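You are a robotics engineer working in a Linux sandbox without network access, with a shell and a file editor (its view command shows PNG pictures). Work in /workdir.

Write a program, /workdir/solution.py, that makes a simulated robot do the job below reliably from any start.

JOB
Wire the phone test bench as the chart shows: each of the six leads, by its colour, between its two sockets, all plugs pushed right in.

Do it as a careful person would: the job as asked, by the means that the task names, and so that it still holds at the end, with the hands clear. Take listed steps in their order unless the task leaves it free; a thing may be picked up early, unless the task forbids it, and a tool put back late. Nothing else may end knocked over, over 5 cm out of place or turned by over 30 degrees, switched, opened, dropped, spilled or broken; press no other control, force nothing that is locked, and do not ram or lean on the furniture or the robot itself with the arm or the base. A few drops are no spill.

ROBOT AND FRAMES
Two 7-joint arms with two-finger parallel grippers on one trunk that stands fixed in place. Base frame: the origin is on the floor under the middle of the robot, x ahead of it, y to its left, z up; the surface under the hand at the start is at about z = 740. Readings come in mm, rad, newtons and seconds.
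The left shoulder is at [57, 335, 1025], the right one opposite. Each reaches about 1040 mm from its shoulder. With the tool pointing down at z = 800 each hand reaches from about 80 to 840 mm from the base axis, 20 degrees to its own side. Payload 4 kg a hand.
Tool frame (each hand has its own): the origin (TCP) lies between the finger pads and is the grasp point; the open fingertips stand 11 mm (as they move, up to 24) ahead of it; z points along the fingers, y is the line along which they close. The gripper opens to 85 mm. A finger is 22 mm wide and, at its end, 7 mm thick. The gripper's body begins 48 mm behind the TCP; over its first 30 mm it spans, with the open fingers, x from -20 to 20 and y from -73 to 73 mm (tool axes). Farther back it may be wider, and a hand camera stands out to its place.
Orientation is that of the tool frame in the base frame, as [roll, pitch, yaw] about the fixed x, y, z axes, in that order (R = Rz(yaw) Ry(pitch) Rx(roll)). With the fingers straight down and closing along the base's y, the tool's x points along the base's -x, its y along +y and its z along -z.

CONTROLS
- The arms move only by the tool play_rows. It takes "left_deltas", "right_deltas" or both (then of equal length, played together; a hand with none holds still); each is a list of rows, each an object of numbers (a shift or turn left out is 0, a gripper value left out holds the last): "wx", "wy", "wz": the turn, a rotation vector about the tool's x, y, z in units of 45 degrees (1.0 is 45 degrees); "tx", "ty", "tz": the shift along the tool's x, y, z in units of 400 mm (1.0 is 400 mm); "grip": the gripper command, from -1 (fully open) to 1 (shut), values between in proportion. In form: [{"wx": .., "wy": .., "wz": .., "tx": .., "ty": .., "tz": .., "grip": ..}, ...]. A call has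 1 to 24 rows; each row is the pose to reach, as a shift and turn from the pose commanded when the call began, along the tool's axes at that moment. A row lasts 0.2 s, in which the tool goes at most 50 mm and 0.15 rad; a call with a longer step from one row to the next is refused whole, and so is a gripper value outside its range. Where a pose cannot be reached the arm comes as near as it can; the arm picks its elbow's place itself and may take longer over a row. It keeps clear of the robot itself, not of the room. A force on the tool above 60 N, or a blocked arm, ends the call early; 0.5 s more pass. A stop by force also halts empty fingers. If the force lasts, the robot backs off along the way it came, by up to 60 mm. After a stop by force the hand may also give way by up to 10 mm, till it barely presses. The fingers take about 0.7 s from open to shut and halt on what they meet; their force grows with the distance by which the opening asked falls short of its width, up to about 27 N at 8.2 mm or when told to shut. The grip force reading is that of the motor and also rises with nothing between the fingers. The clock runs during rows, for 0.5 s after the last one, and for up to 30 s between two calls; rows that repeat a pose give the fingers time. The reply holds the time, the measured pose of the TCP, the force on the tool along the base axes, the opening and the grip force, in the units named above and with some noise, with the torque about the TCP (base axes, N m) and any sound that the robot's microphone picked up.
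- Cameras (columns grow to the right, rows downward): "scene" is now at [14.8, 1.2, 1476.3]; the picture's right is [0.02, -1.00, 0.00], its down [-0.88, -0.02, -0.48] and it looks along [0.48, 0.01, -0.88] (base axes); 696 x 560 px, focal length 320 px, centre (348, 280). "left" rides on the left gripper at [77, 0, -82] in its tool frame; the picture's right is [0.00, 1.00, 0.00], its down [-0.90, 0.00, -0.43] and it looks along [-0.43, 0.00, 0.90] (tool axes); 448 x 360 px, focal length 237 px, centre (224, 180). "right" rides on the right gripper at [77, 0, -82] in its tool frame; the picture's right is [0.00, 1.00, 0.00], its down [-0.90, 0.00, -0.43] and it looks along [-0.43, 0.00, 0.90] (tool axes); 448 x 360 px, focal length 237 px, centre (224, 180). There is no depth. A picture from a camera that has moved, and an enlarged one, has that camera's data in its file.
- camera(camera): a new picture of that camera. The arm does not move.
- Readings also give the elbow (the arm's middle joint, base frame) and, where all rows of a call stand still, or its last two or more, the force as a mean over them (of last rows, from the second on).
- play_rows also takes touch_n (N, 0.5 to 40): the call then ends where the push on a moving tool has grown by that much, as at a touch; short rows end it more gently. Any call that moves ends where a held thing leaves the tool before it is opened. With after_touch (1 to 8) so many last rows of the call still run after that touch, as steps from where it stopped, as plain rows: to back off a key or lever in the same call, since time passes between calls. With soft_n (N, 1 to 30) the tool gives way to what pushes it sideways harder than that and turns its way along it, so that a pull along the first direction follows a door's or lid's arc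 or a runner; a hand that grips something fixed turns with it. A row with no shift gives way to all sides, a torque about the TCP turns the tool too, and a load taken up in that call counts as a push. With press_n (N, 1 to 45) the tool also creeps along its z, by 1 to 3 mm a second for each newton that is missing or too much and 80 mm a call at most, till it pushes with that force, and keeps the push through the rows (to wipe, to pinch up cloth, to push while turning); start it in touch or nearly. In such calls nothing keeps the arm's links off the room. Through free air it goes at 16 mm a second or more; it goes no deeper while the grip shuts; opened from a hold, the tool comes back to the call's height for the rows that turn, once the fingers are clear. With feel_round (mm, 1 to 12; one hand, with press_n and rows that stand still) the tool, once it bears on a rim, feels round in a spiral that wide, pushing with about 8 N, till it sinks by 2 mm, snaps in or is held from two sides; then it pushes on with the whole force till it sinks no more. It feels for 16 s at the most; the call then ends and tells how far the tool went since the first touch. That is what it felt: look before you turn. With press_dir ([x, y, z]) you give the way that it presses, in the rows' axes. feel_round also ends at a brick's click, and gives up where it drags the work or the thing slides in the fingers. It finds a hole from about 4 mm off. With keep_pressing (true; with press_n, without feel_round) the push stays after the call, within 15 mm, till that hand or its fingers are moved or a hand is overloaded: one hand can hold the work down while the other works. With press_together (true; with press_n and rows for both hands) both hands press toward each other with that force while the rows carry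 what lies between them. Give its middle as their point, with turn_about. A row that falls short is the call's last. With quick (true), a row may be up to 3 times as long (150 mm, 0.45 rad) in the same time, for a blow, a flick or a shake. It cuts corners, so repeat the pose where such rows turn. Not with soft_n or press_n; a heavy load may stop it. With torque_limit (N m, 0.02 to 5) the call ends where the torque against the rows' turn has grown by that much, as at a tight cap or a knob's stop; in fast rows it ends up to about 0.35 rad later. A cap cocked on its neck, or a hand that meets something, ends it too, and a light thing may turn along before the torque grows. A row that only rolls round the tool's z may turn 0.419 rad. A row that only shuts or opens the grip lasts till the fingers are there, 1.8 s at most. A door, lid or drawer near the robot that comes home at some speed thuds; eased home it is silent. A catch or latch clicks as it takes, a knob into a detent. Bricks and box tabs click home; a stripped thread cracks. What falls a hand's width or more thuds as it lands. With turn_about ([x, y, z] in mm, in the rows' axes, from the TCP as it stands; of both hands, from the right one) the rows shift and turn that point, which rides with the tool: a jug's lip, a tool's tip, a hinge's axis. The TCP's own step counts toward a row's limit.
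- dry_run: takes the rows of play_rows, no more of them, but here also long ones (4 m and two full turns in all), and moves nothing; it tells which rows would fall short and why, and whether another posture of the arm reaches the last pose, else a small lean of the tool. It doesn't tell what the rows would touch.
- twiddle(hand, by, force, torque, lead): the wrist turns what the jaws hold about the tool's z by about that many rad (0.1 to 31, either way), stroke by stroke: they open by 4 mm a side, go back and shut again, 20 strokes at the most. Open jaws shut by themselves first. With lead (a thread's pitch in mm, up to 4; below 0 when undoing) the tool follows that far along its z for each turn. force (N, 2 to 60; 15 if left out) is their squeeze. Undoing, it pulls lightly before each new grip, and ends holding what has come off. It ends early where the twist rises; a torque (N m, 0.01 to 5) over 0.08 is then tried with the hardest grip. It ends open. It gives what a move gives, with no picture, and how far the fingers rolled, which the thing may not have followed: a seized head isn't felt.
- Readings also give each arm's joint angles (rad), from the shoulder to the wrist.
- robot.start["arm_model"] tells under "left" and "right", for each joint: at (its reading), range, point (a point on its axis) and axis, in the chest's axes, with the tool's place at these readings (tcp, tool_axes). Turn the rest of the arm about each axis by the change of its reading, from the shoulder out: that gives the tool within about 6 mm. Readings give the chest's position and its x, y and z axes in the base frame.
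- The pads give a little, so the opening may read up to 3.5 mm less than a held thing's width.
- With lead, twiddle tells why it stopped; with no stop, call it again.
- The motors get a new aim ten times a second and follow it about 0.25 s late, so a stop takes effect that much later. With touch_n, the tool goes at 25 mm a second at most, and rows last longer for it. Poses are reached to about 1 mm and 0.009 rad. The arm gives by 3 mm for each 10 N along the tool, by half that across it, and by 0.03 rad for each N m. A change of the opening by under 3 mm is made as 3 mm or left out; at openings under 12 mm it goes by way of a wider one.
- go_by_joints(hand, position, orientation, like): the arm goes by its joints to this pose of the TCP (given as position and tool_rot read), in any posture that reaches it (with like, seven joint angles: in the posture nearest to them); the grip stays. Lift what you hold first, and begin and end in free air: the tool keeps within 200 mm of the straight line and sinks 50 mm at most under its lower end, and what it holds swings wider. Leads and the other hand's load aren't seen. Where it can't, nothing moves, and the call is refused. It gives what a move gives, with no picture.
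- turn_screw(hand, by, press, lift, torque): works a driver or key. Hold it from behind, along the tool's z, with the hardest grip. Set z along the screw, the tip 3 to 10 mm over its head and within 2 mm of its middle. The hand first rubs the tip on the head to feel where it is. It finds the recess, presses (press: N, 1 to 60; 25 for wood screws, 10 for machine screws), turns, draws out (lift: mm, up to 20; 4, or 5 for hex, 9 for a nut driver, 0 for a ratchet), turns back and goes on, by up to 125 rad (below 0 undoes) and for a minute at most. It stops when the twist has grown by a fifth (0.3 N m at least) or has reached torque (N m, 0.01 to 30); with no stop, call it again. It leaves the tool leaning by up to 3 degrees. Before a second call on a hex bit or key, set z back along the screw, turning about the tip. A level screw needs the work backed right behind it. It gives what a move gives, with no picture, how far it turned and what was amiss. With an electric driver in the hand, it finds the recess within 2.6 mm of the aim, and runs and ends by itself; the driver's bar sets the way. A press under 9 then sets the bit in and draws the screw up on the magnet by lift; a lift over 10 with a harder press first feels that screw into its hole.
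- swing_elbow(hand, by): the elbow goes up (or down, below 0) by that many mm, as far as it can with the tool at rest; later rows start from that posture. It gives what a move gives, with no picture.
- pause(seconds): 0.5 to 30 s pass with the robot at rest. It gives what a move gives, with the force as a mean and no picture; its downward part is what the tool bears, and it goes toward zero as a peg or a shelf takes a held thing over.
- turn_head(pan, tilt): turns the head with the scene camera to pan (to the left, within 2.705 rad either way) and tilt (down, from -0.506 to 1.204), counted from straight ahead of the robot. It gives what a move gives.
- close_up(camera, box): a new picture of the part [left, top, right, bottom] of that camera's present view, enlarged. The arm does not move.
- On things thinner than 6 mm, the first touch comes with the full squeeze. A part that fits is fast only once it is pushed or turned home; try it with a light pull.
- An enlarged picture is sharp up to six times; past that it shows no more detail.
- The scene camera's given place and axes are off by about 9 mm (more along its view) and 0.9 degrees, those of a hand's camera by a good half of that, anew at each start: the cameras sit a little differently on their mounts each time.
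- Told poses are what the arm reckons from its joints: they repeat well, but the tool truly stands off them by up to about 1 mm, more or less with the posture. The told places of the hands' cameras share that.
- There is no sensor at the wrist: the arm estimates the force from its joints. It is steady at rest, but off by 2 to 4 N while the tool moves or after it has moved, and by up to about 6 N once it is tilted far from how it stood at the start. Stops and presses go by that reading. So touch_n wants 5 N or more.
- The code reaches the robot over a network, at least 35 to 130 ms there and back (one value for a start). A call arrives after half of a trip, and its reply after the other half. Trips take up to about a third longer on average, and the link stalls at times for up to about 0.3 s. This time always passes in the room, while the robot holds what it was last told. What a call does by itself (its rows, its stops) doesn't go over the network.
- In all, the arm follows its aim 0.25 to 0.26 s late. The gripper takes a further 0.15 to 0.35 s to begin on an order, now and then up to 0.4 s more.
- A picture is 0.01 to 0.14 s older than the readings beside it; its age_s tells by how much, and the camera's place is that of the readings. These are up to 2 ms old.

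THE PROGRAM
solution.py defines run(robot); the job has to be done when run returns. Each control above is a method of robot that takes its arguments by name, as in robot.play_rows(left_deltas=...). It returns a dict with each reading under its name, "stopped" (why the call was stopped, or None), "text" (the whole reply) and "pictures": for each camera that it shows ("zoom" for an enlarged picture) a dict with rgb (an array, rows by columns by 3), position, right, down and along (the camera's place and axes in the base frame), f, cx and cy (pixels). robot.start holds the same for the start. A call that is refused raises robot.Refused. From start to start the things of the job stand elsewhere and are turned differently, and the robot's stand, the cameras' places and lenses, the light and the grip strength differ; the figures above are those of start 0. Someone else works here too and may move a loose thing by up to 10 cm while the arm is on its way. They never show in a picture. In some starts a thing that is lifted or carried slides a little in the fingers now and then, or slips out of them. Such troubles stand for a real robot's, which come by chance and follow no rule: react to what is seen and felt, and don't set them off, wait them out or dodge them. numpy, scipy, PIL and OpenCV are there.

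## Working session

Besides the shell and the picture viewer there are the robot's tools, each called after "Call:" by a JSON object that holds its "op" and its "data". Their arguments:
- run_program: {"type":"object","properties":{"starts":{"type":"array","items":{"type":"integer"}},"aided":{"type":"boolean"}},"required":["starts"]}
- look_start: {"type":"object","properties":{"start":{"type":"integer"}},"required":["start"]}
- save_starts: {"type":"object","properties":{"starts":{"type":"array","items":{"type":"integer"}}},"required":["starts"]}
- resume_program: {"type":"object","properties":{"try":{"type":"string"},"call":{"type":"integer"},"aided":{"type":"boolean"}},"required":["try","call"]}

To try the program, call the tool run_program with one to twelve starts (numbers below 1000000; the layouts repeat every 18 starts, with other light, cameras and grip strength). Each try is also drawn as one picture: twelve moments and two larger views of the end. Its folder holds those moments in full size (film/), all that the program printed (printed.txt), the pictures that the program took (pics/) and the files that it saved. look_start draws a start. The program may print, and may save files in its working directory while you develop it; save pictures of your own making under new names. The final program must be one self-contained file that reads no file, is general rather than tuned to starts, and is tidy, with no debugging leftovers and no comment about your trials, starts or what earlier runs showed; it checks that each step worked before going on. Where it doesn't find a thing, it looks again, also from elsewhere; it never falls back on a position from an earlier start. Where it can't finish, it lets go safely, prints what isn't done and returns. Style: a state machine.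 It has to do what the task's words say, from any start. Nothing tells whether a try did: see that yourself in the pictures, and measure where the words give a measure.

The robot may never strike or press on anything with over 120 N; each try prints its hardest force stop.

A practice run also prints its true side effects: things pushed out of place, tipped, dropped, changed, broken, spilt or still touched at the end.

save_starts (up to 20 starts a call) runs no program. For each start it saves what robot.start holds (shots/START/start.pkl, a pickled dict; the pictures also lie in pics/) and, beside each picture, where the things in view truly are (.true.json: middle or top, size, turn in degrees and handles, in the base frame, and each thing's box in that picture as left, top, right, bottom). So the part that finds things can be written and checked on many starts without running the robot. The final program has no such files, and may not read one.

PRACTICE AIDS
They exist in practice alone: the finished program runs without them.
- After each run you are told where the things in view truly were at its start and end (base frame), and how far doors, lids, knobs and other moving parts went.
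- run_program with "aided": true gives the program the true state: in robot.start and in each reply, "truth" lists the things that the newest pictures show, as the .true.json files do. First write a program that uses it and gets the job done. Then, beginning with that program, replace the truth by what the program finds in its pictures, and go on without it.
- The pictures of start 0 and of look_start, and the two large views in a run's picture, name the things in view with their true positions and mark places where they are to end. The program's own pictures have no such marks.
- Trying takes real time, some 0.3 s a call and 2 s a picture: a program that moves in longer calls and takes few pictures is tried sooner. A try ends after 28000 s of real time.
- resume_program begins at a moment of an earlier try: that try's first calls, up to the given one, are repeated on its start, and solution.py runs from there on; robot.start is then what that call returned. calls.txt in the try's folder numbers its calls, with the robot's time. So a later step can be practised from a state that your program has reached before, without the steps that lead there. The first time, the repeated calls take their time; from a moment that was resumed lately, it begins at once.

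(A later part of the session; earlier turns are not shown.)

View /workdir/runs/016_start5/film.png

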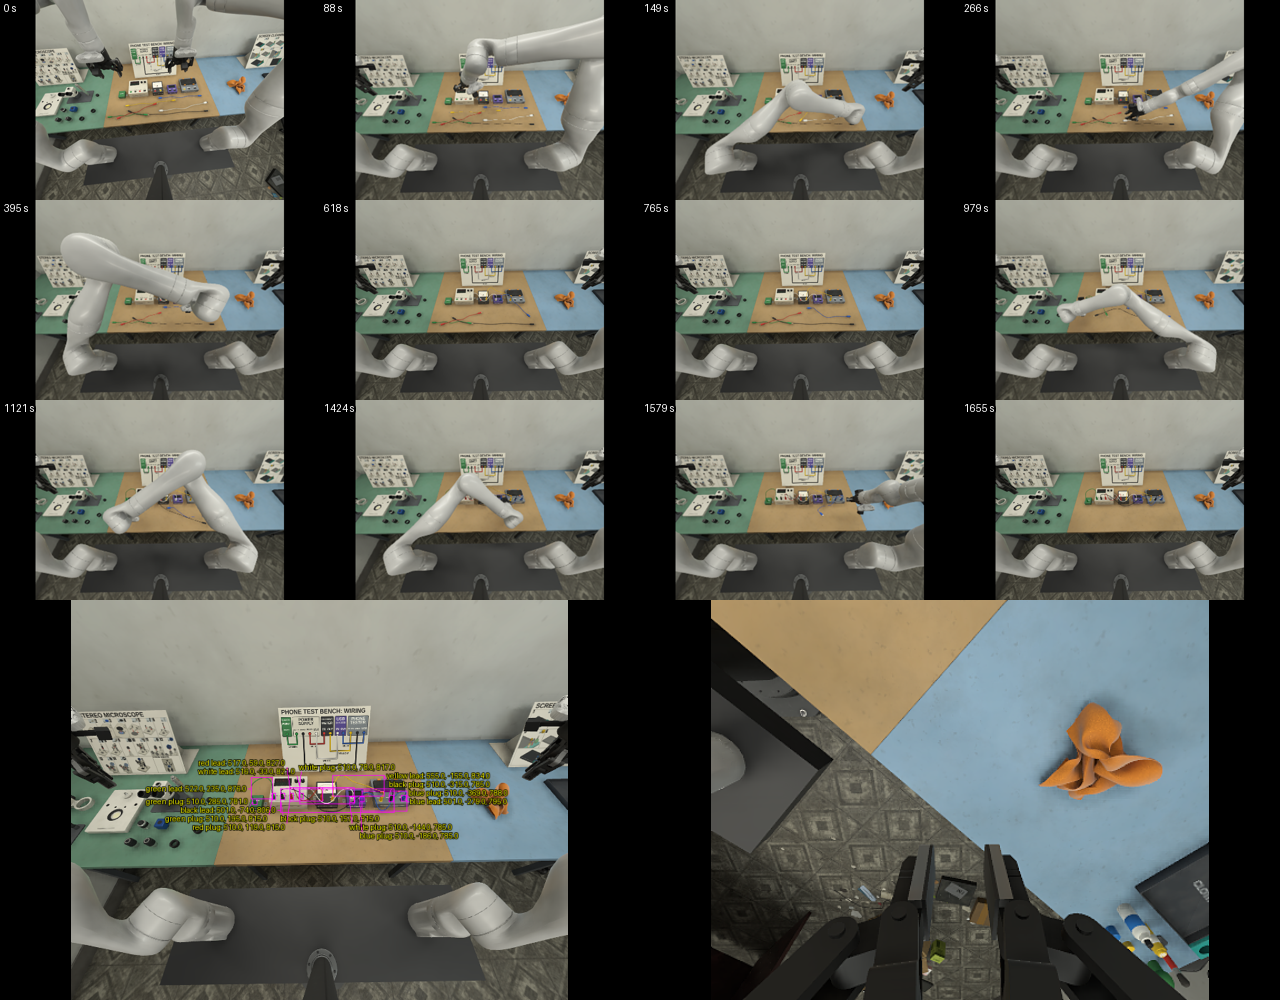

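```bash
cd /workdir/dev; wc -l src/*; cat build.sh; cat src/10_base.py src/20_arm.py
```

```text
  215 src/10_base.py
  305 src/20_arm.py
  183 src/30_bench.py
  128 src/40_plugs.py
  149 src/45_table.py
  155 src/50_plan.py
  315 src/55_hand.py
  254 src/60_job.py
 1704 total
#!/bin/bash
cd /workdir/dev
if [ "$1" = final ]; then cat src/*.py | grep -v '#DBG' > ../solution.py; else cat src/*.py dbg.py $1 > ../solution.py; fi
python3 -m py_compile ../solution.py && echo built
"""Wire the phone test bench: six leads, twelve plugs, one plug at a time.

The sockets face up and the plugs lie flat.  A plug is therefore taken by its
sides with the hand leaning back over its cord, turned upright, and pushed in
with the hand leaning the other way.  Lengths are in mm, in the base frame
unless a name says otherwise.
"""
from collections import Counter, namedtuple
from itertools import product

import cv2
import numpy as np
from scipy import ndimage, sparse
from scipy.optimize import least_squares
from scipy.sparse.csgraph import dijkstra
from scipy.spatial.transform import Rotation

# ---------------------------------------------------------------- the equipment

X, Y, Z = np.eye(3)
TABLE_Z = 740.0

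# A plug's frame: origin in the middle of the body's front face, x towards the
# tip, y across its width, z through its thickness.
Shape = namedtuple("Shape", "length width height bevel pin pin_width pin_height")
SHAPES = {
    "banana": Shape(27.9, 11.0, 11.0, 1.8, 16.0, 3.8, 3.8),
    "usb_a": Shape(25.9, 16.0, 8.9, 1.2, 8.8, 12.2, 4.6),
    "usb_c": Shape(25.9, 13.0, 8.9, 1.2, 6.8, 8.6, 2.6),
}
NECK = 9.0   # the length of the sleeve between a plug's body and its cord

# The bench's frame: origin on the table under the row of sockets, y along the row.
Socket = namedtuple("Socket", "kind y z")
SOCKETS = {
    "earth point": Socket("banana", 335.0, 30.0),
    "supply earth": Socket("banana", 245.0, 64.0),
    "supply minus": Socket("banana", 207.0, 64.0),
    "supply plus": Socket("banana", 169.0, 64.0),
    "supply usb": Socket("usb_a", 128.0, 64.0),
    "meter in": Socket("banana", 39.0, 46.0),
    "meter out": Socket("banana", -9.0, 46.0),
    "tester in": Socket("usb_a", -94.0, 31.5),
    "tester out": Socket("usb_a", -136.0, 31.5),
    "phone plus": Socket("banana", -223.0, 33.0),
    "phone minus": Socket("banana", -265.0, 33.0),
    "phone usb": Socket("usb_c", -319.0, 33.0),
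}
Case = namedtuple("Case", "right left back height paint")
CASES = [
    Case(308, 362, 45, 30, (70, 130, 85)),
    Case(104, 266, 125, 64, (205, 205, 195)),
    Case(-32, 62, 105, 46, (70, 70, 72)),
    Case(-156, -75, 65, 32, (100, 80, 160)),
    Case(-352, -198, 125, 33, (120, 125, 132)),
]
CASE_FRONT = -17.0
TABLE_EDGE = -265.0
TABLE_PAINT = (185, 152, 108)

# The wiring chart: each lead's two sockets, and the length of its cord.
Lead = namedtuple("Lead", "sockets length")
CHART = {
    "green": Lead(("earth point", "supply earth"), 250.0),
    "red": Lead(("supply plus", "meter in"), 270.0),
    "white": Lead(("supply usb", "tester in"), 345.0),
    "yellow": Lead(("meter out", "phone plus"), 355.0),
    "blue": Lead(("tester out", "phone usb"), 315.0),
    "black": Lead(("supply minus", "phone minus"), 590.0),
}
COLOUR_OF = {socket: colour for colour, lead in CHART.items() for socket in lead.sockets}


class Trouble(Exception):
    """A step did not work; the state machine decides how to go on."""


# --------------------------------------------------------------------- geometry

def unit(v):
    v = np.asarray(v, float)
    return v / (np.linalg.norm(v, axis=-1, keepdims=True) + 1e-12)


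def turn(axis, degrees):
    return Rotation.from_rotvec(np.radians(degrees) * unit(axis)).as_matrix()


def heading_of(direction):
    return np.degrees(np.arctan2(direction[1], direction[0]))


def axes_from(x, z):
    """Right-handed axes with this x, and z as near to the given one as can be."""
    x = unit(x)
    y = unit(np.cross(z, x))
    return np.column_stack([x, y, np.cross(x, y)])


def rotation_vector(matrix):
    v = np.stack([matrix[..., 2, 1] - matrix[..., 1, 2], matrix[..., 0, 2] - matrix[..., 2, 0],
                  matrix[..., 1, 0] - matrix[..., 0, 1]], -1)
    cosine = np.trace(matrix, axis1=-2, axis2=-1) - 1
    return unit(v) * np.arctan2(np.linalg.norm(v, axis=-1), cosine)[..., None]


class Pose:
    """A position p and axes R."""

    def __init__(self, p, R):
        self.p, self.R = np.asarray(p, float), np.asarray(R, float)

    def __matmul__(self, other):
        return Pose(self.p + self.R @ other.p, self.R @ other.R)

    def __add__(self, shift):
        return Pose(self.p + shift, self.R)

    def __sub__(self, shift):
        return Pose(self.p - shift, self.R)

    def inverse(self):
        return Pose(-self.R.T @ self.p, self.R.T)

    def at(self, *points):
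        """Where a point, given as x, y, z, or an array of points of this frame is."""
        return self.p + np.asarray(points if len(points) == 3 else points[0], float) @ self.R.T

    def steps_to(self, other, stride, swing):
        """Evenly spaced poses up to the other one, or that many if swing is None."""
        twist = Rotation.from_matrix(self.R.T @ other.R).as_rotvec()
        count = stride if swing is None else int(np.ceil(max(
            np.linalg.norm(other.p - self.p) / stride, np.linalg.norm(twist) / swing, 1e-3)))
        shares = np.arange(1, count + 1) / count
        turns = Rotation.from_rotvec(shares[:, None] * twist).as_matrix()
        return [Pose(self.p + s * (other.p - self.p), self.R @ T) for s, T in zip(shares, turns)]


DOWN = axes_from(-X, -Z)


# --------------------------------------------------------------------- pictures

class Picture:
    """A picture with its camera's pose, which can be set right by a calibration."""

    def __init__(self, data, error=np.zeros(6)):
        self.data = data
        self.rgb = np.asarray(data["rgb"])[..., :3]
        self.focal, self.centre = data["f"], np.array([data["cx"], data["cy"]])
        self.size = np.array(self.rgb.shape[1::-1])
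        axes = np.column_stack([data["right"], data["down"], data["along"]])
        self.told = Pose(data["position"], Rotation.from_matrix(axes).as_matrix())
        self.pose = self.told @ Pose(error[:3], Rotation.from_rotvec(error[3:]).as_matrix())

    def project(self, points):
        local = (np.asarray(points, float) - self.pose.p) @ self.pose.R
        return self.focal * local[..., :2] / np.maximum(local[..., 2:], 1.0) + self.centre

    def shows(self, points, border=0.0):
        pixels = self.project(points)
        return np.all((pixels > border) & (pixels < self.size - border), axis=-1)

    def mm_per_pixel(self, point):
        return (point - self.pose.p) @ self.pose.R[:, 2] / self.focal

    def sample(self, points, image=None):
        """The image's values where a two-dimensional array of points appears."""
        return sample(self.rgb if image is None else image, self.project(points))


def sample(image, pixels):
    where = (pixels - 0.5).astype(np.float32)
    return cv2.remap(image, where, None, cv2.INTER_LINEAR, borderMode=cv2.BORDER_REPLICATE)


def level_grid(corner, size, step):
    """Points of a level rectangle; the first index runs along x, the second along y."""
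    xs, ys = np.arange(0, size[0] + 1e-6, step), np.arange(0, size[1] + 1e-6, step)
    return corner + xs[:, None, None] * X + ys[None, :, None] * Y


def edge_field(image, blur, floor):
    """Each pixel's edge direction as (cos 2a, sin 2a), of length near 1 on a clear edge."""
    smooth = cv2.GaussianBlur(np.sqrt(image.astype(np.float32)), (0, 0), blur)
    down, right = np.gradient(smooth, axis=(0, 1))
    field = np.stack([(right ** 2 - down ** 2).sum(-1), (2 * right * down).sum(-1)], -1)
    return field / (np.linalg.norm(field, axis=-1, keepdims=True) + floor)


class Cameras:
    """Takes pictures and keeps what is known of each camera's mounting error."""

    def __init__(self, robot):
        self.robot = robot
        self.error = {name: np.zeros(6) for name in ("scene", "left", "right")}
        self.gain = {name: np.ones(3) for name in self.error}

    def whole(self, name):
        return Picture(self.robot.camera(camera=name)["pictures"][name], self.error[name])

    def enlarge(self, name, view, points):
        """A close-up of the part of that camera's present view that holds the points."""
        pixels = view.project(points)
        low, high = pixels.min(0), pixels.max(0)
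        half = view.size * np.clip(np.max((high - low) / view.size), 1 / 6, 1) / 2
        middle = np.clip((low + high) / 2, half, view.size - half)
        box = [round(float(v), 1) for v in np.r_[middle - half, middle + half]]
        return Picture(self.robot.close_up(camera=name, box=box)["pictures"]["zoom"], self.error[name])


def cube_round(point, half):
    return point + np.array(list(product((-1, 1), repeat=3))) * half


# ------------------------------------------------------------- arms and the room

FINGER_END = 23.5     # how far the nearly shut fingertips stand ahead of the TCP
FINGER_HALF = 11.0    # half a finger's width
OPENING = 14.0        # how much wider than a plug the fingers come down
PARKING = np.array([-1.1, 0.3, -0.6, 1.4, 0.17, 1.5, 1.3])   # out of the head camera's way
JOINT_ROOM = np.array([1.0, 1.0, 1.0, 2.5, 1.0, 1.5, 1.0])   # weights of the joints' margins


def hand_balls(gap):
    """Balls (x, y, z, radius) in the tool frame that cover the hand; the fingertips first."""
    half = gap / 2
    fingers = [(7, half + 4, 19.5, 4), (6, half + 7, 10, 6.5), (6, half + 7, -5, 7),
               (6, half + 11, -22, 10), (4, half + 25, -27, 10), (5, half / 2 + 42, -46, 13),
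               (4, half / 4 + 55, -66, 12)]
    balls = [(sx * x, sy * y, z, r) for x, y, z, r in fingers for sx in (-1, 1) for sy in (-1, 1)]
    for side in (-1, 1):
        balls += [(0, 20 * side, -66, 22), (-44, 9 * side, -92, 14), (-44, 9 * side, -110, 14),
                  (56, 24 * side, -152, 28)]
    balls += [(0, 0, -95, 34), (0, 0, -125, 39), (0, 0, -165, 41), (0, 0, -210, 46), (0, 0, -255, 48),
              (81, 0, -98, 19), (55, 0, -113, 11)]
    return np.array(balls, float)


class Chain:
    """An arm's kinematics, for one posture or for an array of them."""

    def __init__(self, start, name):
        model = start["arm_model"][name]
        chest = Pose(start["chest position"], np.array(start["chest axes"]).T)
        self.rest, self.limits = np.array(model["at"]), np.array(model["range"])
        self.points, self.axes = chest.at(model["point"]), unit(np.array(model["axis"]) @ chest.R.T)
        self.tool = chest @ Pose(model["tcp"], Rotation.from_matrix(np.array(model["tool_axes"]).T).as_matrix())
        self.cross = np.array([np.cross(axis, -np.eye(3)) for axis in self.axes])

    def forward(self, q):
        """The tool's position and axes, and each joint's point and axis."""
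        change = (np.asarray(q, float) - self.rest)[..., None, None]
        turns = np.eye(3) + np.sin(change) * self.cross + (1 - np.cos(change)) * (self.cross @ self.cross)
        R = np.broadcast_to(np.eye(3), change.shape[:-3] + (3, 3))
        shift, points, axes = 0.0, [], []
        for i in range(7):
            points.append(R @ self.points[i] + shift)
            axes.append(R @ self.axes[i])
            R = R @ turns[..., i, :, :]
            shift = points[-1] - R @ self.points[i]
        return R @ self.tool.p + shift, R @ self.tool.R, np.stack(points, -2), np.stack(axes, -2)

    def solve(self, q, p, R, rounds, bounded=False):
        """Least joint motion to a pose, as the arm does it: postures, and how far they miss."""
        for _ in range(rounds):
            at, axes_now, points, axes = self.forward(q)
            columns = np.concatenate([np.cross(axes, at[..., None, :] - points) / 300, axes], -1)
            miss = np.concatenate([(p - at) / 300, rotation_vector(R @ axes_now.swapaxes(-1, -2))], -1)
            normal = columns.swapaxes(-1, -2) @ columns + 5e-4 * np.eye(6)
            step = (columns @ np.linalg.solve(normal, miss[..., None]))[..., 0]
            q = q + step / np.maximum(1, 2 * np.abs(step).max(-1, keepdims=True))
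            if bounded:
                q = np.clip(q, *self.limits.T)
        return q, np.linalg.norm(miss, axis=-1)

    def margin(self, q):
        """How far a posture is from the joints' ends and from a straight elbow (rad)."""
        room = np.minimum(q - self.limits[:, 0], self.limits[:, 1] - q) * JOINT_ROOM
        return np.minimum(room.min(-1), q[..., 3] - 0.3)

    def balls(self, q):
        """Balls that cover the upper arm and the forearm."""
        points = self.forward(q)[2]
        shoulder, elbow, wrist = points[..., 1:2, :], points[..., 3:4, :], points[..., 5:6, :]
        shares = np.array([[0.35], [0.68], [1.0]])
        centres = np.concatenate([shoulder + shares * (elbow - shoulder), elbow + shares * (wrist - elbow)], -2)
        return centres, np.full(6, 58.0)


class Room:
    """What hands and arms have to keep clear of, as boxes (low corner, high corner)."""

    def __init__(self):
        self.boxes = np.array([[(-90, -90, 0), (90, 90, 1600)]], float)

    def furnish(self, origin, plugged):
        """Put in the instruments, the standing plugs, the chart and the next workplaces."""
        boxes = [[(CASE_FRONT, c.right, 0), (c.back, c.left, c.height)] for c in CASES]
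        boxes += [[(78, 108, 0), (108, 166, 80)], [(40, -352, 0), (125, -198, 47)],
                  [(170, -1500, 0), (500, -620, 320)], [(150, 560, 0), (500, 1500, 320)],
                  [(TABLE_EDGE, 545, 0), (500, 1500, 50)], [(-90, 590, 0), (500, 1500, 230)],
                  [(-110, -1500, 0), (500, -600, 80)]]
        boxes += [[(125 + step, -310, 0), (500, 340, 50 + 1.75 * step)] for step in range(0, 150, 30)]
        for name in plugged:
            socket = SOCKETS[name]
            boxes.append([(-6, socket.y - 8, 0), (6, socket.y + 8, socket.z + 42)])
        self.boxes = np.concatenate([self.boxes[:1], np.array(boxes, float) + origin])

    def clearance(self, centres, radii, table=True):
        """The least gap between the balls (last axis but one of centres) and the room."""
        flat = centres.reshape(-1, 3)
        low, high = flat.min(0) - radii.max() - 60, flat.max(0) + radii.max() + 60
        gaps = centres[..., 2] - TABLE_Z if table else np.full(centres.shape[:-1], 1e3)
        for box in self.boxes[np.all((self.boxes[:, 0] < high) & (self.boxes[:, 1] > low), axis=1)]:
            outside = np.maximum(np.maximum(box[0] - centres, centres - box[1]), 0)
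            gaps = np.minimum(gaps, np.sqrt((outside ** 2).sum(-1)))
        return (gaps - radii).min(-1)

    def hand_clearance(self, p, R, gap):
        """The same for a hand at these poses; its fingers may come down to the table."""
        balls = hand_balls(gap)
        centres = p[..., None, :] + balls[:, :3] @ R.swapaxes(-1, -2)
        return np.minimum(self.clearance(centres[..., :12, :], balls[:12, 3], table=False),
                          self.clearance(centres[..., 12:, :], balls[12:, 3]))


class Arm:
    """One arm: its readings, the pose last commanded, and its moves."""

    def __init__(self, robot, name, room, cameras):
        self.robot, self.name, self.room, self.cameras = robot, name, room, cameras
        self.side = 1 if name == "left" else -1
        self.chain = Chain(robot.start, name)
        self.reading = robot.start
        self.aim = self.pose
        self.first_picture = robot.start["pictures"][name]
        self.mount = self.pose.inverse() @ Picture(self.first_picture).told
        self.other = None
        self.parked = False
        self.snapped = False   # whether a plug has been heard to snap home

    @property
    def pose(self):
        rot = Rotation.from_euler("xyz", self.reading[self.name + "_tool_rot"])
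        return Pose(self.reading[self.name + "_position"], rot.as_matrix())

    @property
    def joints(self):
        return np.array(self.reading[self.name + "_joint angles"])

    @property
    def gap(self):
        return self.reading[self.name + "_finger_gap"]

    @property
    def force(self):
        return np.array(self.reading[self.name + "_wrist_force"])

    def play(self, poses, gap=None, **options):
        """Go through the poses, one a row; returns why the arm stopped short, or None."""
        for first in range(0, len(poses), 20):
            part, rows = poses[first:first + 20], []
            for pose in part:
                step = self.aim.inverse() @ pose
                values = np.r_[step.p / 400, Rotation.from_matrix(step.R).as_rotvec() / (np.pi / 4)]
                rows.append(dict(zip(("tx", "ty", "tz", "wx", "wy", "wz"), map(float, values))))
                if gap is not None:
                    rows[-1]["grip"] = float(np.clip(1 - gap / 42.5, -1, 1))
            self.reading = self.robot.play_rows(**{self.name + "_deltas": rows}, **options)
            self.parked = False
            self.snapped |= "snap" in str(self.reading.get("heard"))
            self.aim = self.pose if self.reading["stopped"] else part[-1]
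            if self.reading["stopped"]:
                return self.reading["stopped"]
        return None

    def rows_through(self, stations, stride, swing):
        poses = [self.aim]
        for station in stations:
            poses += poses[-1].steps_to(station, stride, swing)
        return poses[1:]

    def move(self, *stations, stride=30.0, swing=0.12, rest=1, gap=None, **options):
        """Move in straight lines through free air, and make sure of having arrived."""
        stop = self.play(self.rows_through(stations, stride, swing) + [stations[-1]] * rest, gap, **options)
        if stop or np.linalg.norm(self.pose.p - stations[-1].p) > 8:
            self.aim = self.pose
            raise Trouble(f"the {self.name} arm did not arrive: {stop or 'out of reach'}")

    def press(self, pose):
        """Aim at a pose just past a contact; the arm's own give makes the force."""
        self.play(self.rows_through([pose], 1.5, 0.03) + [pose] * 2)

    def set_gap(self, gap):
        self.play([self.aim], gap)

    def look(self, points):
        """A close-up of the points from the hand's camera, and the tool's pose in it."""
        camera = self.pose @ self.mount
        view = dict(self.first_picture, position=camera.p, **dict(zip(("right", "down", "along"), camera.R.T)))
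        picture = self.cameras.enlarge(self.name, Picture(view, self.cameras.error[self.name]), points)
        return picture, picture.told @ self.mount.inverse()

    def body_clearance(self, q):
        """The least gap between the arm's links and the room or the other arm."""
        centres, radii = self.chain.balls(q)
        p, R = self.chain.forward(q)[:2]
        hand = p[..., None, :] + np.array([[0, 0, -60.0], [0, 0, -170]]) @ R.swapaxes(-1, -2)
        others = np.vstack([self.other.chain.balls(self.other.joints)[0], self.other.chain.points[:2],
                            self.other.pose.at([(0, 0, -30), (0, 0, -160)])])
        apart = np.linalg.norm(np.concatenate([centres, hand], -2)[..., None, :] - others, axis=-1)
        return np.minimum(self.room.clearance(centres, radii), apart.min((-1, -2)) - 140)

    def postures(self, p, R, count):
        """Up to count elbow-up postures for each pose: the postures and their poses' indices."""
        rng = np.random.default_rng(count)
        seeds = rng.uniform([-1.2, 0.4, -1.7, 1.0, -2.6, -1.6, -2.6], [1.2, 1.4, 0.7, 2.3, 2.6, 1.6, 2.6],
                            (len(p) * count, 7))
        index = np.repeat(np.arange(len(p)), count)
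        q, miss = self.chain.solve(seeds, p[index], R[index], 14, True)
        elbow = self.chain.forward(q)[2][:, 3]
        good = (miss < 2e-3) & (q[:, 1] > 0.15) & (np.abs(q[:, 2]) < 2.0) & (self.chain.margin(q) > 0.08)
        good &= (elbow[:, 2] > TABLE_Z + 270) & (elbow[:, 1] * self.side > 0)
        return q[good], index[good]

    def swing_is_clear(self, start, end):
        """Whether going by the joints from one posture to another keeps off the room."""
        q = start + np.linspace(0, 1, 25)[:, None] * (end - start)
        p, R = self.chain.forward(q)[:2]
        hand, body = self.room.hand_clearance(p, R, 40.0), self.body_clearance(q)
        lowest = min(p[0, 2], p[-1, 2], TABLE_Z + 200) - 15
        return (hand.min() > min(hand[0], hand[-1], 30) - 8 and p[:, 2].min() > lowest
                and body.min() > min(body[0] - 2, 0))

    def swing(self, posture, depth=0):
        """Go by the joints, in several legs where the arm refuses a long one."""
        p, R = self.chain.forward(posture)[:2]
        angles = Rotation.from_matrix(R).as_euler("xyz")
        try:
            self.reading = self.robot.go_by_joints(hand=self.name, position=p.tolist(),
                                                   orientation=angles.tolist(), like=posture.tolist())
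        except self.robot.Refused as refusal:
            if depth == 3:
                raise Trouble(f"the {self.name} arm refuses: {refusal}") from None
            self.swing((self.joints + posture) / 2, depth + 1)
            self.swing(posture, depth + 1)
            return
        self.parked = False
        self.aim = self.pose if self.reading["stopped"] else Pose(p, R)
        if self.reading["stopped"]:
            raise Trouble(f"the {self.name} arm was stopped: {self.reading['stopped']}")

    def raised(self, posture):
        """The posture after lifting the hand to well above everything on the table."""
        p, R = self.chain.forward(posture)[:2]
        for height in np.linspace(p[2], max(p[2], TABLE_Z + 300), 6):
            higher, miss = self.chain.solve(posture, np.r_[p[:2], height], R, 4)
            if miss > 0.01 or self.chain.margin(higher) < 0.03 or self.body_clearance(higher) < 2:
                break
            posture = higher
        return posture

    def can_follow(self, poses, gap):
        """Whether the arm can go through the poses from where it is, with the hand off the room."""
        q = self.joints
        for pose in poses:
            q, miss = self.chain.solve(q, pose.p, pose.R, 3)
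            if (miss > 0.01 or self.chain.margin(q) < 0.02 or self.body_clearance(q) < 0
                    or self.room.hand_clearance(pose.p, pose.R, gap) < 1):
                return False
        return True

    def withdraw(self):
        """Draw the fingers out of any loop of cord, along their axis and feeling for a snag."""
        back = -self.aim.R[:, 2]
        for direction in (back, unit(back + Z), Z):
            goal = self.aim + 90 * direction
            if self.can_follow(self.aim.steps_to(goal, 4, None), self.gap):
                stop = self.play(self.rows_through([goal], 5, 0.1), touch_n=9)
                note('  withdraw', direction, stop, self.force)  #DBG
                if not stop:
                    return

    def travel(self, posture):
        """Go to a posture through free air, high over the cords, by the first way that is clear."""
        here, high_here, high_there = self.joints, self.raised(self.joints), self.raised(posture)
        low_here, low_there = (int(self.chain.forward(q)[0][2] < TABLE_Z + 170) for q in (here, posture))
        tucked = (high_here + high_there) / 2 - np.array([0, 0.45, 0, 0, 0, 0, 0])
        detours = tucked + np.random.default_rng(0).normal(size=(60, 7)) * np.linspace(0, 0.7, 60)[:, None]
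        ways = [[high_here] * low_here + [high_there] * low_there, [high_here, high_there]]
        ways += [[high_here, q, high_there] for q in detours if self.chain.margin(q) > 0.05]
        for way in ways:
            legs = [here] + way + [posture]
            if all(self.swing_is_clear(a, b) for a, b in zip(legs, legs[1:])):
                for leg in legs[1:]:
                    if np.abs(leg - self.joints).max() > 0.02:
                        self.swing(leg)
                return
        raise Trouble(f"no clear way for the {self.name} arm")

    def reach(self, pose):
        """Travel to a pose in the handiest posture; False if there is none."""
        q = self.postures(pose.p[None], pose.R[None], 60)[0]
        q = q[self.body_clearance(q) > 15] if len(q) else q
        if not len(q) or self.room.hand_clearance(pose.p, pose.R, 85.0) < 25:
            return False
        effort = np.abs(q - self.joints).max(1) - 2 * np.minimum(self.chain.margin(q), 0.3)
        try:
            self.travel(q[np.argmin(effort)])
        except Trouble:
            return False
        return True

    def park(self):
        if not self.parked:
            self.travel(PARKING)
            self.parked = True
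```

```bash
cd /workdir/dev; cat src/55_hand.py
```

```text
# -------------------------------------------------------------- handling one plug

SNAG = 14.0   # a carried lead that pulls this hard (N) has caught on something

# Where to feel for a hole: along the camera's view, which is less sure, and across it.
POKES = ([(along, 0.0) for along in (0, -1.5, 1.5, -3.0, 3.0)]
         + list(product((-0.8, 0.8, -2.3, 2.3), (0.9, -0.9))) + [(-4.5, 0.0), (4.5, 0.0)])
# How far past the rim the hand aims in a poke, and how deep the tip then sinks into a hole.
POKE_TESTS = {"banana": ((4.0, 0.35), (6.5, 2.5)),
              "usb_a": ((4.0, 0.35), (7.5, 1.6)),
              "usb_c": ((6.5, 0.7), (10.0, 2.0))}


class Handling:
    """One arm's work on one plug, from looking at it to letting go of it."""

    def __init__(self, transfer, planner):
        self.transfer, self.planner = transfer, planner
        self.table, self.bench = planner.table, planner.bench
        self.arm, self.plug, self.socket = transfer.arm, transfer.plug, transfer.socket
        self.shape = SHAPES[self.plug.kind]
        self.width = upright_frame(self.plug)[1]
        self.held = None       # the plug's pose in the tool's frame
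        self.roll = 0.0        # how far it is rolled within that pose (degrees)
        self.seat = None       # its pose once it is home
        self.unloaded = None   # the force reading just before it meets the socket
        self.way_back = []     # the stations by which it was brought from the table
        self.let_go_at = self.retreat = None

    # ---- looking

    def sight(self, points, margin):
        """A close-up of the points from the hand, ready for fitting, and the tool's pose in it."""
        picture, tool = self.arm.look(np.vstack([cube_round(point, margin) for point in points]))
        return Sight(picture, self.plug.colour, self.arm.cameras.gain[self.arm.name]), tool

    def viewpoints(self):
        """Two poses near the hand from which its camera sees the plug from either side."""
        arm, ahead = self.arm, unit(self.plug.pose.R[:, 0] * (1, 1, 0))
        left = np.cross(Z, ahead)
        past_fingers = np.tan(np.radians(self.transfer.lean - 32))
        shifts = np.array([side * left - share * (38 + (HOVER + rise) * past_fingers) * ahead + rise * Z
                           for share in (1, 0.5) for rise in (0, 40) for side in range(-100, 101, 20)])
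        p, R = arm.aim.p + shifts, np.broadcast_to(arm.aim.R, (len(shifts), 3, 3))
        q, miss = arm.chain.solve(np.tile(arm.joints, (len(p), 1)), p, R, 6)
        free = (miss < 0.01) & (arm.chain.margin(q) > 0.03) & (arm.room.hand_clearance(p, R, 30.0) > 8)
        costs = np.where(free, 0, 1e3) + shifts[:, 2] / 2 + np.abs(shifts @ left) / 4
        costs[len(costs) // 2:] += 50
        costs += np.maximum(p[:, 0] - self.bench.origin[0] + 60, 0) / 2
        base = np.abs((shifts @ left)[:, None] - shifts @ left)
        pairs = costs[:, None] + costs + 2 * np.abs(base - 120)
        if pairs.min() >= 1e3:
            raise Trouble("there is no room to look at the plug")
        return [Pose(p[i], R[i]) for i in np.unravel_index(pairs.argmin(), pairs.shape)]

    def measure(self):
        """From over the plug, find its exact pose from two sides."""
        arm, rough = self.arm, self.plug
        hover, middle, pictures = arm.aim, rough.pose.at(-12, 0, 0), []
        for view in self.viewpoints():
            arm.move(view, gap=self.width + OPENING, rest=2)
            pictures.append(arm.look(cube_round(middle + 5 * Z, (32, 32, 8)))[0])
        arm.move(hover)
        self.balance(pictures)
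        sights = [Sight(picture, rough.colour, arm.cameras.gain[arm.name]) for picture in pictures]
        rise = (self.table.eye - middle) / (self.table.eye - middle)[2]
        body, fits = plug_parts(rough.kind)[0], []
        for height, pitch in ((0, 0), (5, 15), (12, 5), (14, 35), (26, 20), (40, 45)):
            for roll in (0, 45) if rough.kind == "banana" else (0, 45, -45, 90):
                guess = Pose(middle + height * rise, rough.pose.R @ turn(Y, pitch) @ turn(X, roll))
                pose, score = fit_plug(sights, rough.kind, guess @ Pose((12, 0, 0), np.eye(3)),
                                       (8, 8, 8, 15, 15, 15), (7, 5, 3.5, 2.5, 1.5, 1))
                under_table = self.bench.origin[2] - pose.at(body)[:, 2].min()
                fits.append((score - 0.1 * max(under_table - 1, 0) - 0.04 * bool(roll), pose))
            if height and max(score for score, _ in fits) > 0.8:
                break
        pose, score = fit_plug(sights, rough.kind, max(fits, key=lambda fit: fit[0])[1], (3, 3, 3, 8, 8, 8),
                               (1.2, 0.8, 0.6, 0.6))
        level = Pose(np.r_[pose.p[:2], rough.pose.p[2]], axes_from(pose.R[:, 0] * (1, 1, 0), pose.R[:, 2]))
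        flat, flat_score = fit_plug(sights, rough.kind, level, (3, 3, 1, 8, 0.2, 8), (2, 1.2, 0.8, 0.6, 0.6))
        note('  fine', pose.p - self.bench.origin, pose.R[2], round(score, 2), 'moved', pose.p - rough.pose.p, 'flat', flat.p[2] - self.bench.origin[2], round(flat_score, 2))  #DBG
        if flat_score > score - 0.04:
            pose, score = flat, flat_score
        if score < 0.42:
            raise Trouble(f"the {rough.colour} plug is not where it was seen")
        self.plug = rough._replace(pose=pose, score=score)
        self.width = upright_frame(self.plug)[1]

    def balance(self, pictures):
        """Take the hand camera's colour balance from the table top in its pictures."""
        grid = level_grid(self.bench.origin + (TABLE_EDGE + 10, -450, 0), (220, 900), 5.0)
        colours = np.concatenate([picture.sample(grid)[picture.shows(grid)] for picture in pictures])
        colours = colours[colours[:, 0] > 1.2 * colours[:, 2] + 10]
        if len(colours) > 30:
            self.arm.cameras.gain[self.arm.name] = TABLE_PAINT / np.median(colours, axis=0)

    # ---- taking and carrying

    def grip(self, transfer):
        """Come down on the plug and shut the fingers on it."""
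        arm, grasp = self.arm, transfer.grasp
        self.transfer, self.seat = transfer, transfer.seat
        arm.move(grasp + Z * HOVER, grasp + Z * 16, stride=20, gap=self.width + OPENING, rest=2)
        sight = self.sight([self.plug.pose.at(-12, 0, 0)], 24)[0]
        level = upright_frame(self.plug)[0]
        roll = heading_of((level.R.T @ self.plug.pose.R)[1:, 1])
        pose, score = fit_plug([sight], self.plug.kind, level, (3, 3, 0.5, 3, 1, 4), (3, 2, 1, 0.6), roll)
        shift = (pose.at(-12, 0, 0) - level.at(-12, 0, 0)) * (1, 1, 0)
        if score < 0.35:
            raise Trouble("the plug has moved")
        grasp = grasp + shift
        stop = arm.play(arm.rows_through([grasp + Z * 8, grasp], 3, 0.05) + [grasp], touch_n=7)
        if stop and arm.pose.p[2] > grasp.p[2] + 4.5:
            raise Trouble("something is in the fingers' way")
        self.shut()
        pose = arm.pose.inverse() @ pose
        self.held = Pose(pose.p * (1, 0, 1), axes_from(pose.R[:, 0] * (1, 0, 1), X))
        self.roll = 90 * (self.width != self.shape.width) + 45 * (self.plug.kind == "banana" and arm.gap > 12)
        self.way_back = [grasp + 2 * Z]
        note('  grip', transfer.lean, round(transfer.cost, 1), arm.gap, shift, round(score, 2), stop, self.held.p)  #DBG

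    def shut(self):
        self.arm.set_gap(0)
        if not -2.0 < self.arm.gap - self.width < (2.8 if self.plug.kind == "banana" else 1.4):
            raise Trouble(f"the fingers stand {self.arm.gap} mm apart on a plug of {self.width} mm")

    @property
    def holding(self):
        return bool(self.way_back) and self.let_go_at is None and self.arm.gap > self.width - 3

    def check_hold(self):
        """See where the plug sits in the fingers now."""
        arm, pin = self.arm, self.shape.pin
        if not self.holding:
            raise Trouble(f"the {self.plug.colour} plug slipped out of the fingers")
        sight, tool = self.sight((arm.pose @ self.held).at([(pin + 4, 0, 0), (-self.shape.length, 0, 0)]), 9)
        fits = [fit_plug([sight], self.plug.kind, tool @ self.held @ Pose(slide * X, np.eye(3)),
                         (2, 1, 0.3, 1, 0.5, 0.5), (3, 2, 1, 0.6, 0.6), self.roll) for slide in (0, 4, -4, 8)]
        pose, score = fits[np.argmax([score + 0.05 * (i == 0) for i, (_, score) in enumerate(fits)])]
        note('  hold', rel(self.held, tool.inverse() @ pose), round(score, 2), arm.gap, arm.force, [(round(float(rel(self.held, tool.inverse() @ p)[0]), 1), round(s, 2)) for p, s in fits])  #DBG
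        tip = (tool.inverse() @ pose).at(pin, 0, 0)
        self.held = Pose(tip - pin * self.held.R[:, 0], self.held.R)

    def carry(self):
        """Lift the plug and bring it upright in front of its socket."""
        lifted, middle, front = self.transfer.carry
        self.arm.move(lifted, stride=12, rest=2, touch_n=SNAG)
        self.way_back.append(lifted)
        self.check_hold()
        for station in (middle, front):
            self.arm.move(station, stride=12, swing=0.08, rest=0, touch_n=SNAG)
            self.way_back.append(station)

    def cord_starts(self):
        """The way that the held end of the cord takes from the table to the socket."""
        path = [self.transfer.grasp]
        for station in self.transfer.carry + [self.tool_for(self.shape.pin + 14)]:
            path += path[-1].steps_to(station, 6, None)
        return [(pose @ self.held).at(CORD_START) for pose in path]

    def lay_out(self, spots):
        """Lift the lead till it hangs, and lower it so that its free plug lies down on one of the spots."""
        arm, front = self.arm, self.transfer.carry[-1]
        for spot, lean, yaw in ((spot, *turns) for spot in spots for turns in product((0, 20, 40), (0, 35, -35))):
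            axes = turn(Z, yaw) @ front.R @ turn(Y, -lean)
            top = Pose(spot + (CHART[self.plug.colour].length + 45) * Z - axes @ self.held.at(CORD_START), axes)
            if arm.can_follow(front.steps_to(top, 10, None), self.width):
                note('  lay', spot - self.bench.origin, lean, yaw, len(arm.robot.log))  #DBG
                arm.move(top, stride=12, rest=10, touch_n=SNAG)
                arm.move(front, stride=10, rest=0)
                return
        print(f"there is no room to lay out the {self.plug.colour} lead")

    def put_back(self):
        """Return the plug to the table by the way it came."""
        while self.way_back and self.holding:
            station = self.way_back.pop()
            self.arm.move(station, stride=8, swing=0.08, rest=0, **({} if self.way_back else {"touch_n": 7}))

    # ---- plugging in

    def tool_for(self, height):
        """The tool's pose that holds the plug this high over its seat."""
        return (self.seat + height * Z) @ self.held.inverse()

    @property
    def height(self):
        return (self.arm.pose @ self.held).p[2] - self.seat.p[2]

    def line_up(self):
        """Hold the plug over its socket, high enough to see into it, and find both in the camera."""
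        arm, pin = self.arm, self.shape.pin
        camera_height = (self.tool_for(0) @ arm.mount).p[2] - self.seat.p[2]
        arm.move(self.tool_for(max(pin + 14, 48 - camera_height)), stride=8, rest=2, touch_n=SNAG)
        self.way_back[4:] = [arm.aim]
        self.unloaded, arm.snapped = arm.force, False
        self.check_hold()
        picture = arm.look(cube_round(self.seat.p, 20))[0]
        reach, step = 7, 0.2
        response = socket_response(picture, self.seat.p, self.plug.kind, reach, step)
        seen = self.seat.p + np.r_[np.array(np.unravel_index(response.argmax(), response.shape)) * step - reach, 0]
        ray, towards = seen - picture.pose.p, self.seat.R[:, 2]
        seen = seen + ray * ((self.seat.p - seen) @ towards) / (ray @ towards)
        note('  socket', (seen - self.seat.p) @ self.seat.R, round(response.max(), 2))  #DBG
        if response.max() > 0.45:
            self.seat = Pose(seen, self.seat.R)

    def feel_rim(self):
        """Touch the socket beside its hole, to learn at which height the tip meets it."""
        arm, pin, aside = self.arm, self.shape.pin, 4 * self.seat.R[:, 1]
        arm.move(self.tool_for(pin + 8) + aside, stride=6, rest=0)
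        for depth in (-2, 3, 5, 7, 9):
            arm.press(self.tool_for(pin - depth) + aside)
            if self.height > pin - depth + 1.6:
                note('  rim', round(self.height - pin, 2), arm.force)  #DBG
                self.held = self.held @ Pose((self.height - pin) * X, np.eye(3))
                arm.move(self.tool_for(pin + 2.5) + aside, stride=3, rest=0)
                return
        raise Trouble(f"the {self.plug.colour} plug does not meet its socket")

    def find_hole(self):
        """Poke lightly about the socket's middle till the tip sinks in.

        A tip that is found well off its expected place belongs to a plug that
        sits askew in the fingers; the hand then turns to set it upright.
        """
        arm, pin = self.arm, self.shape.pin
        middle = self.seat
        for along, across in POKES:
            self.seat = Pose(middle.at(0, across, along - 0.04 * pin), middle.R)
            arm.move(self.tool_for(pin + 2.5), stride=4)
            for depth, sunk in POKE_TESTS[self.plug.kind]:
                arm.press(self.tool_for(pin - depth))
                note('  poke', along, across, depth, (middle.inverse() @ arm.pose @ self.held).at(pin, 0, 0), arm.force)  #DBG
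                if pin - self.height < sunk:
                    break
                self.seat = Pose(np.r_[(arm.pose @ self.held).p[:2], middle.p[2]], middle.R)
            else:
                off = (self.seat.p - middle.p) @ middle.R[:, 2]
                self.tilt(np.degrees((off - np.clip(off, -1.3, 1.3)) / (pin + 14)))
                return
            arm.move(self.tool_for(pin + 2.5), stride=3, rest=0)
        raise Trouble(f"the {self.plug.colour} plug does not enter {self.socket}")

    def tilt(self, degrees):
        """Turn the hand about the plug's tip, under a light push."""
        if abs(degrees) > 1 and not self.arm.snapped:
            height, tip = self.height, Pose(self.shape.pin * X, np.eye(3))
            self.held = self.held @ tip @ Pose(np.zeros(3), turn(Y, degrees)) @ tip.inverse()
            self.arm.press(self.tool_for(height - 3))
            note('  tilt', round(degrees, 1), round(height, 1), round(self.height, 1), self.arm.force - self.unloaded)  #DBG

    def push(self):
        """Push straight down, giving way sideways, till the plug snaps home or will go no further."""
        arm, give = self.arm, np.zeros(3)
        for height in np.arange(min(self.height - 4, 1), -26, -1.5):
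            arm.play(arm.rows_through([self.tool_for(height) + give], 2, 0.1) + [self.tool_for(height) + give])
            force = arm.force - self.unloaded
            note('  push', round(height, 1), (self.seat.inverse() @ arm.pose @ self.held).p, force, arm.snapped)  #DBG
            if force[2] > (14 if arm.snapped else 18 if self.height > 7 else 36) or self.height < -2.5:
                break
            give += 0.2 * (force - np.clip(force, -2.5, 2.5)) * (1, 1, 0)
        arm.move(self.tool_for(self.height), stride=3)

    def push_home(self):
        """Push till the snap is heard; a plug that jams is rocked to either side."""
        for degrees in (0, -5, 10):
            self.tilt(degrees)
            self.push()
            self.check_hold()
            if self.arm.snapped:
                return
        raise Trouble(f"the {self.plug.colour} plug does not snap into {self.socket}")

    def gap_under(self, sight):
        """How far the plug is seen to stand out of its socket, and how well it is seen."""
        home = Pose(self.bench.place(self.socket), self.seat.R)
        fits = [fit_plug([sight], self.plug.kind, home + gap * Z, (2, 0.3, 0.3, 5, 0.5, 0.5), (2, 1.2, 0.8, 0.8), self.roll)
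                for gap in (0, 3, 6)]
        pose, score = fits[np.argmax([score + 0.05 * (i == 0) for i, (_, score) in enumerate(fits)])]
        note('  seated', self.socket, round(pose.p[2] - home.p[2], 1), round(score, 2), [(round(float(p.p[2] - home.p[2]), 1), round(s, 2)) for p, s in fits])  #DBG
        return pose.p[2] - home.p[2], score

    def way_out(self):
        """The stations by which the open fingers leave the standing plug."""
        return [self.let_go_at - 25 * unit(self.let_go_at.R[:, 2] * (1, 1, 0)) + 5 * Z, self.transfer.carry[-1]]

    def let_go(self):
        """Open the fingers and draw the hand back from the socket, out from among the cords."""
        arm = self.arm
        self.let_go_at = arm.aim
        arm.set_gap(self.width + 12)
        arm.play(arm.rows_through(self.way_out(), 8, 0.1), touch_n=9)
        arm.withdraw()
        self.retreat = arm.joints

    # ---- taking a standing plug again

    def regrip(self):
        """Go back to the plug by the way the hand left it, and shut the fingers on it."""
        arm = self.arm
        arm.travel(self.retreat)
        arm.set_gap(self.width + 12)
        arm.move(*self.way_out()[::-1], self.let_go_at, stride=8, rest=2, touch_n=9)
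        self.unloaded, arm.snapped = arm.force, False
        arm.set_gap(0)
        self.let_go_at = None
        note('  regrip', arm.gap)  #DBG

    def pull_out(self):
        self.arm.move(self.way_back[-1], stride=2.5, rest=2)
        self.check_hold()
        self.arm.move(self.transfer.carry[-1], stride=8, rest=0, touch_n=SNAG)
```

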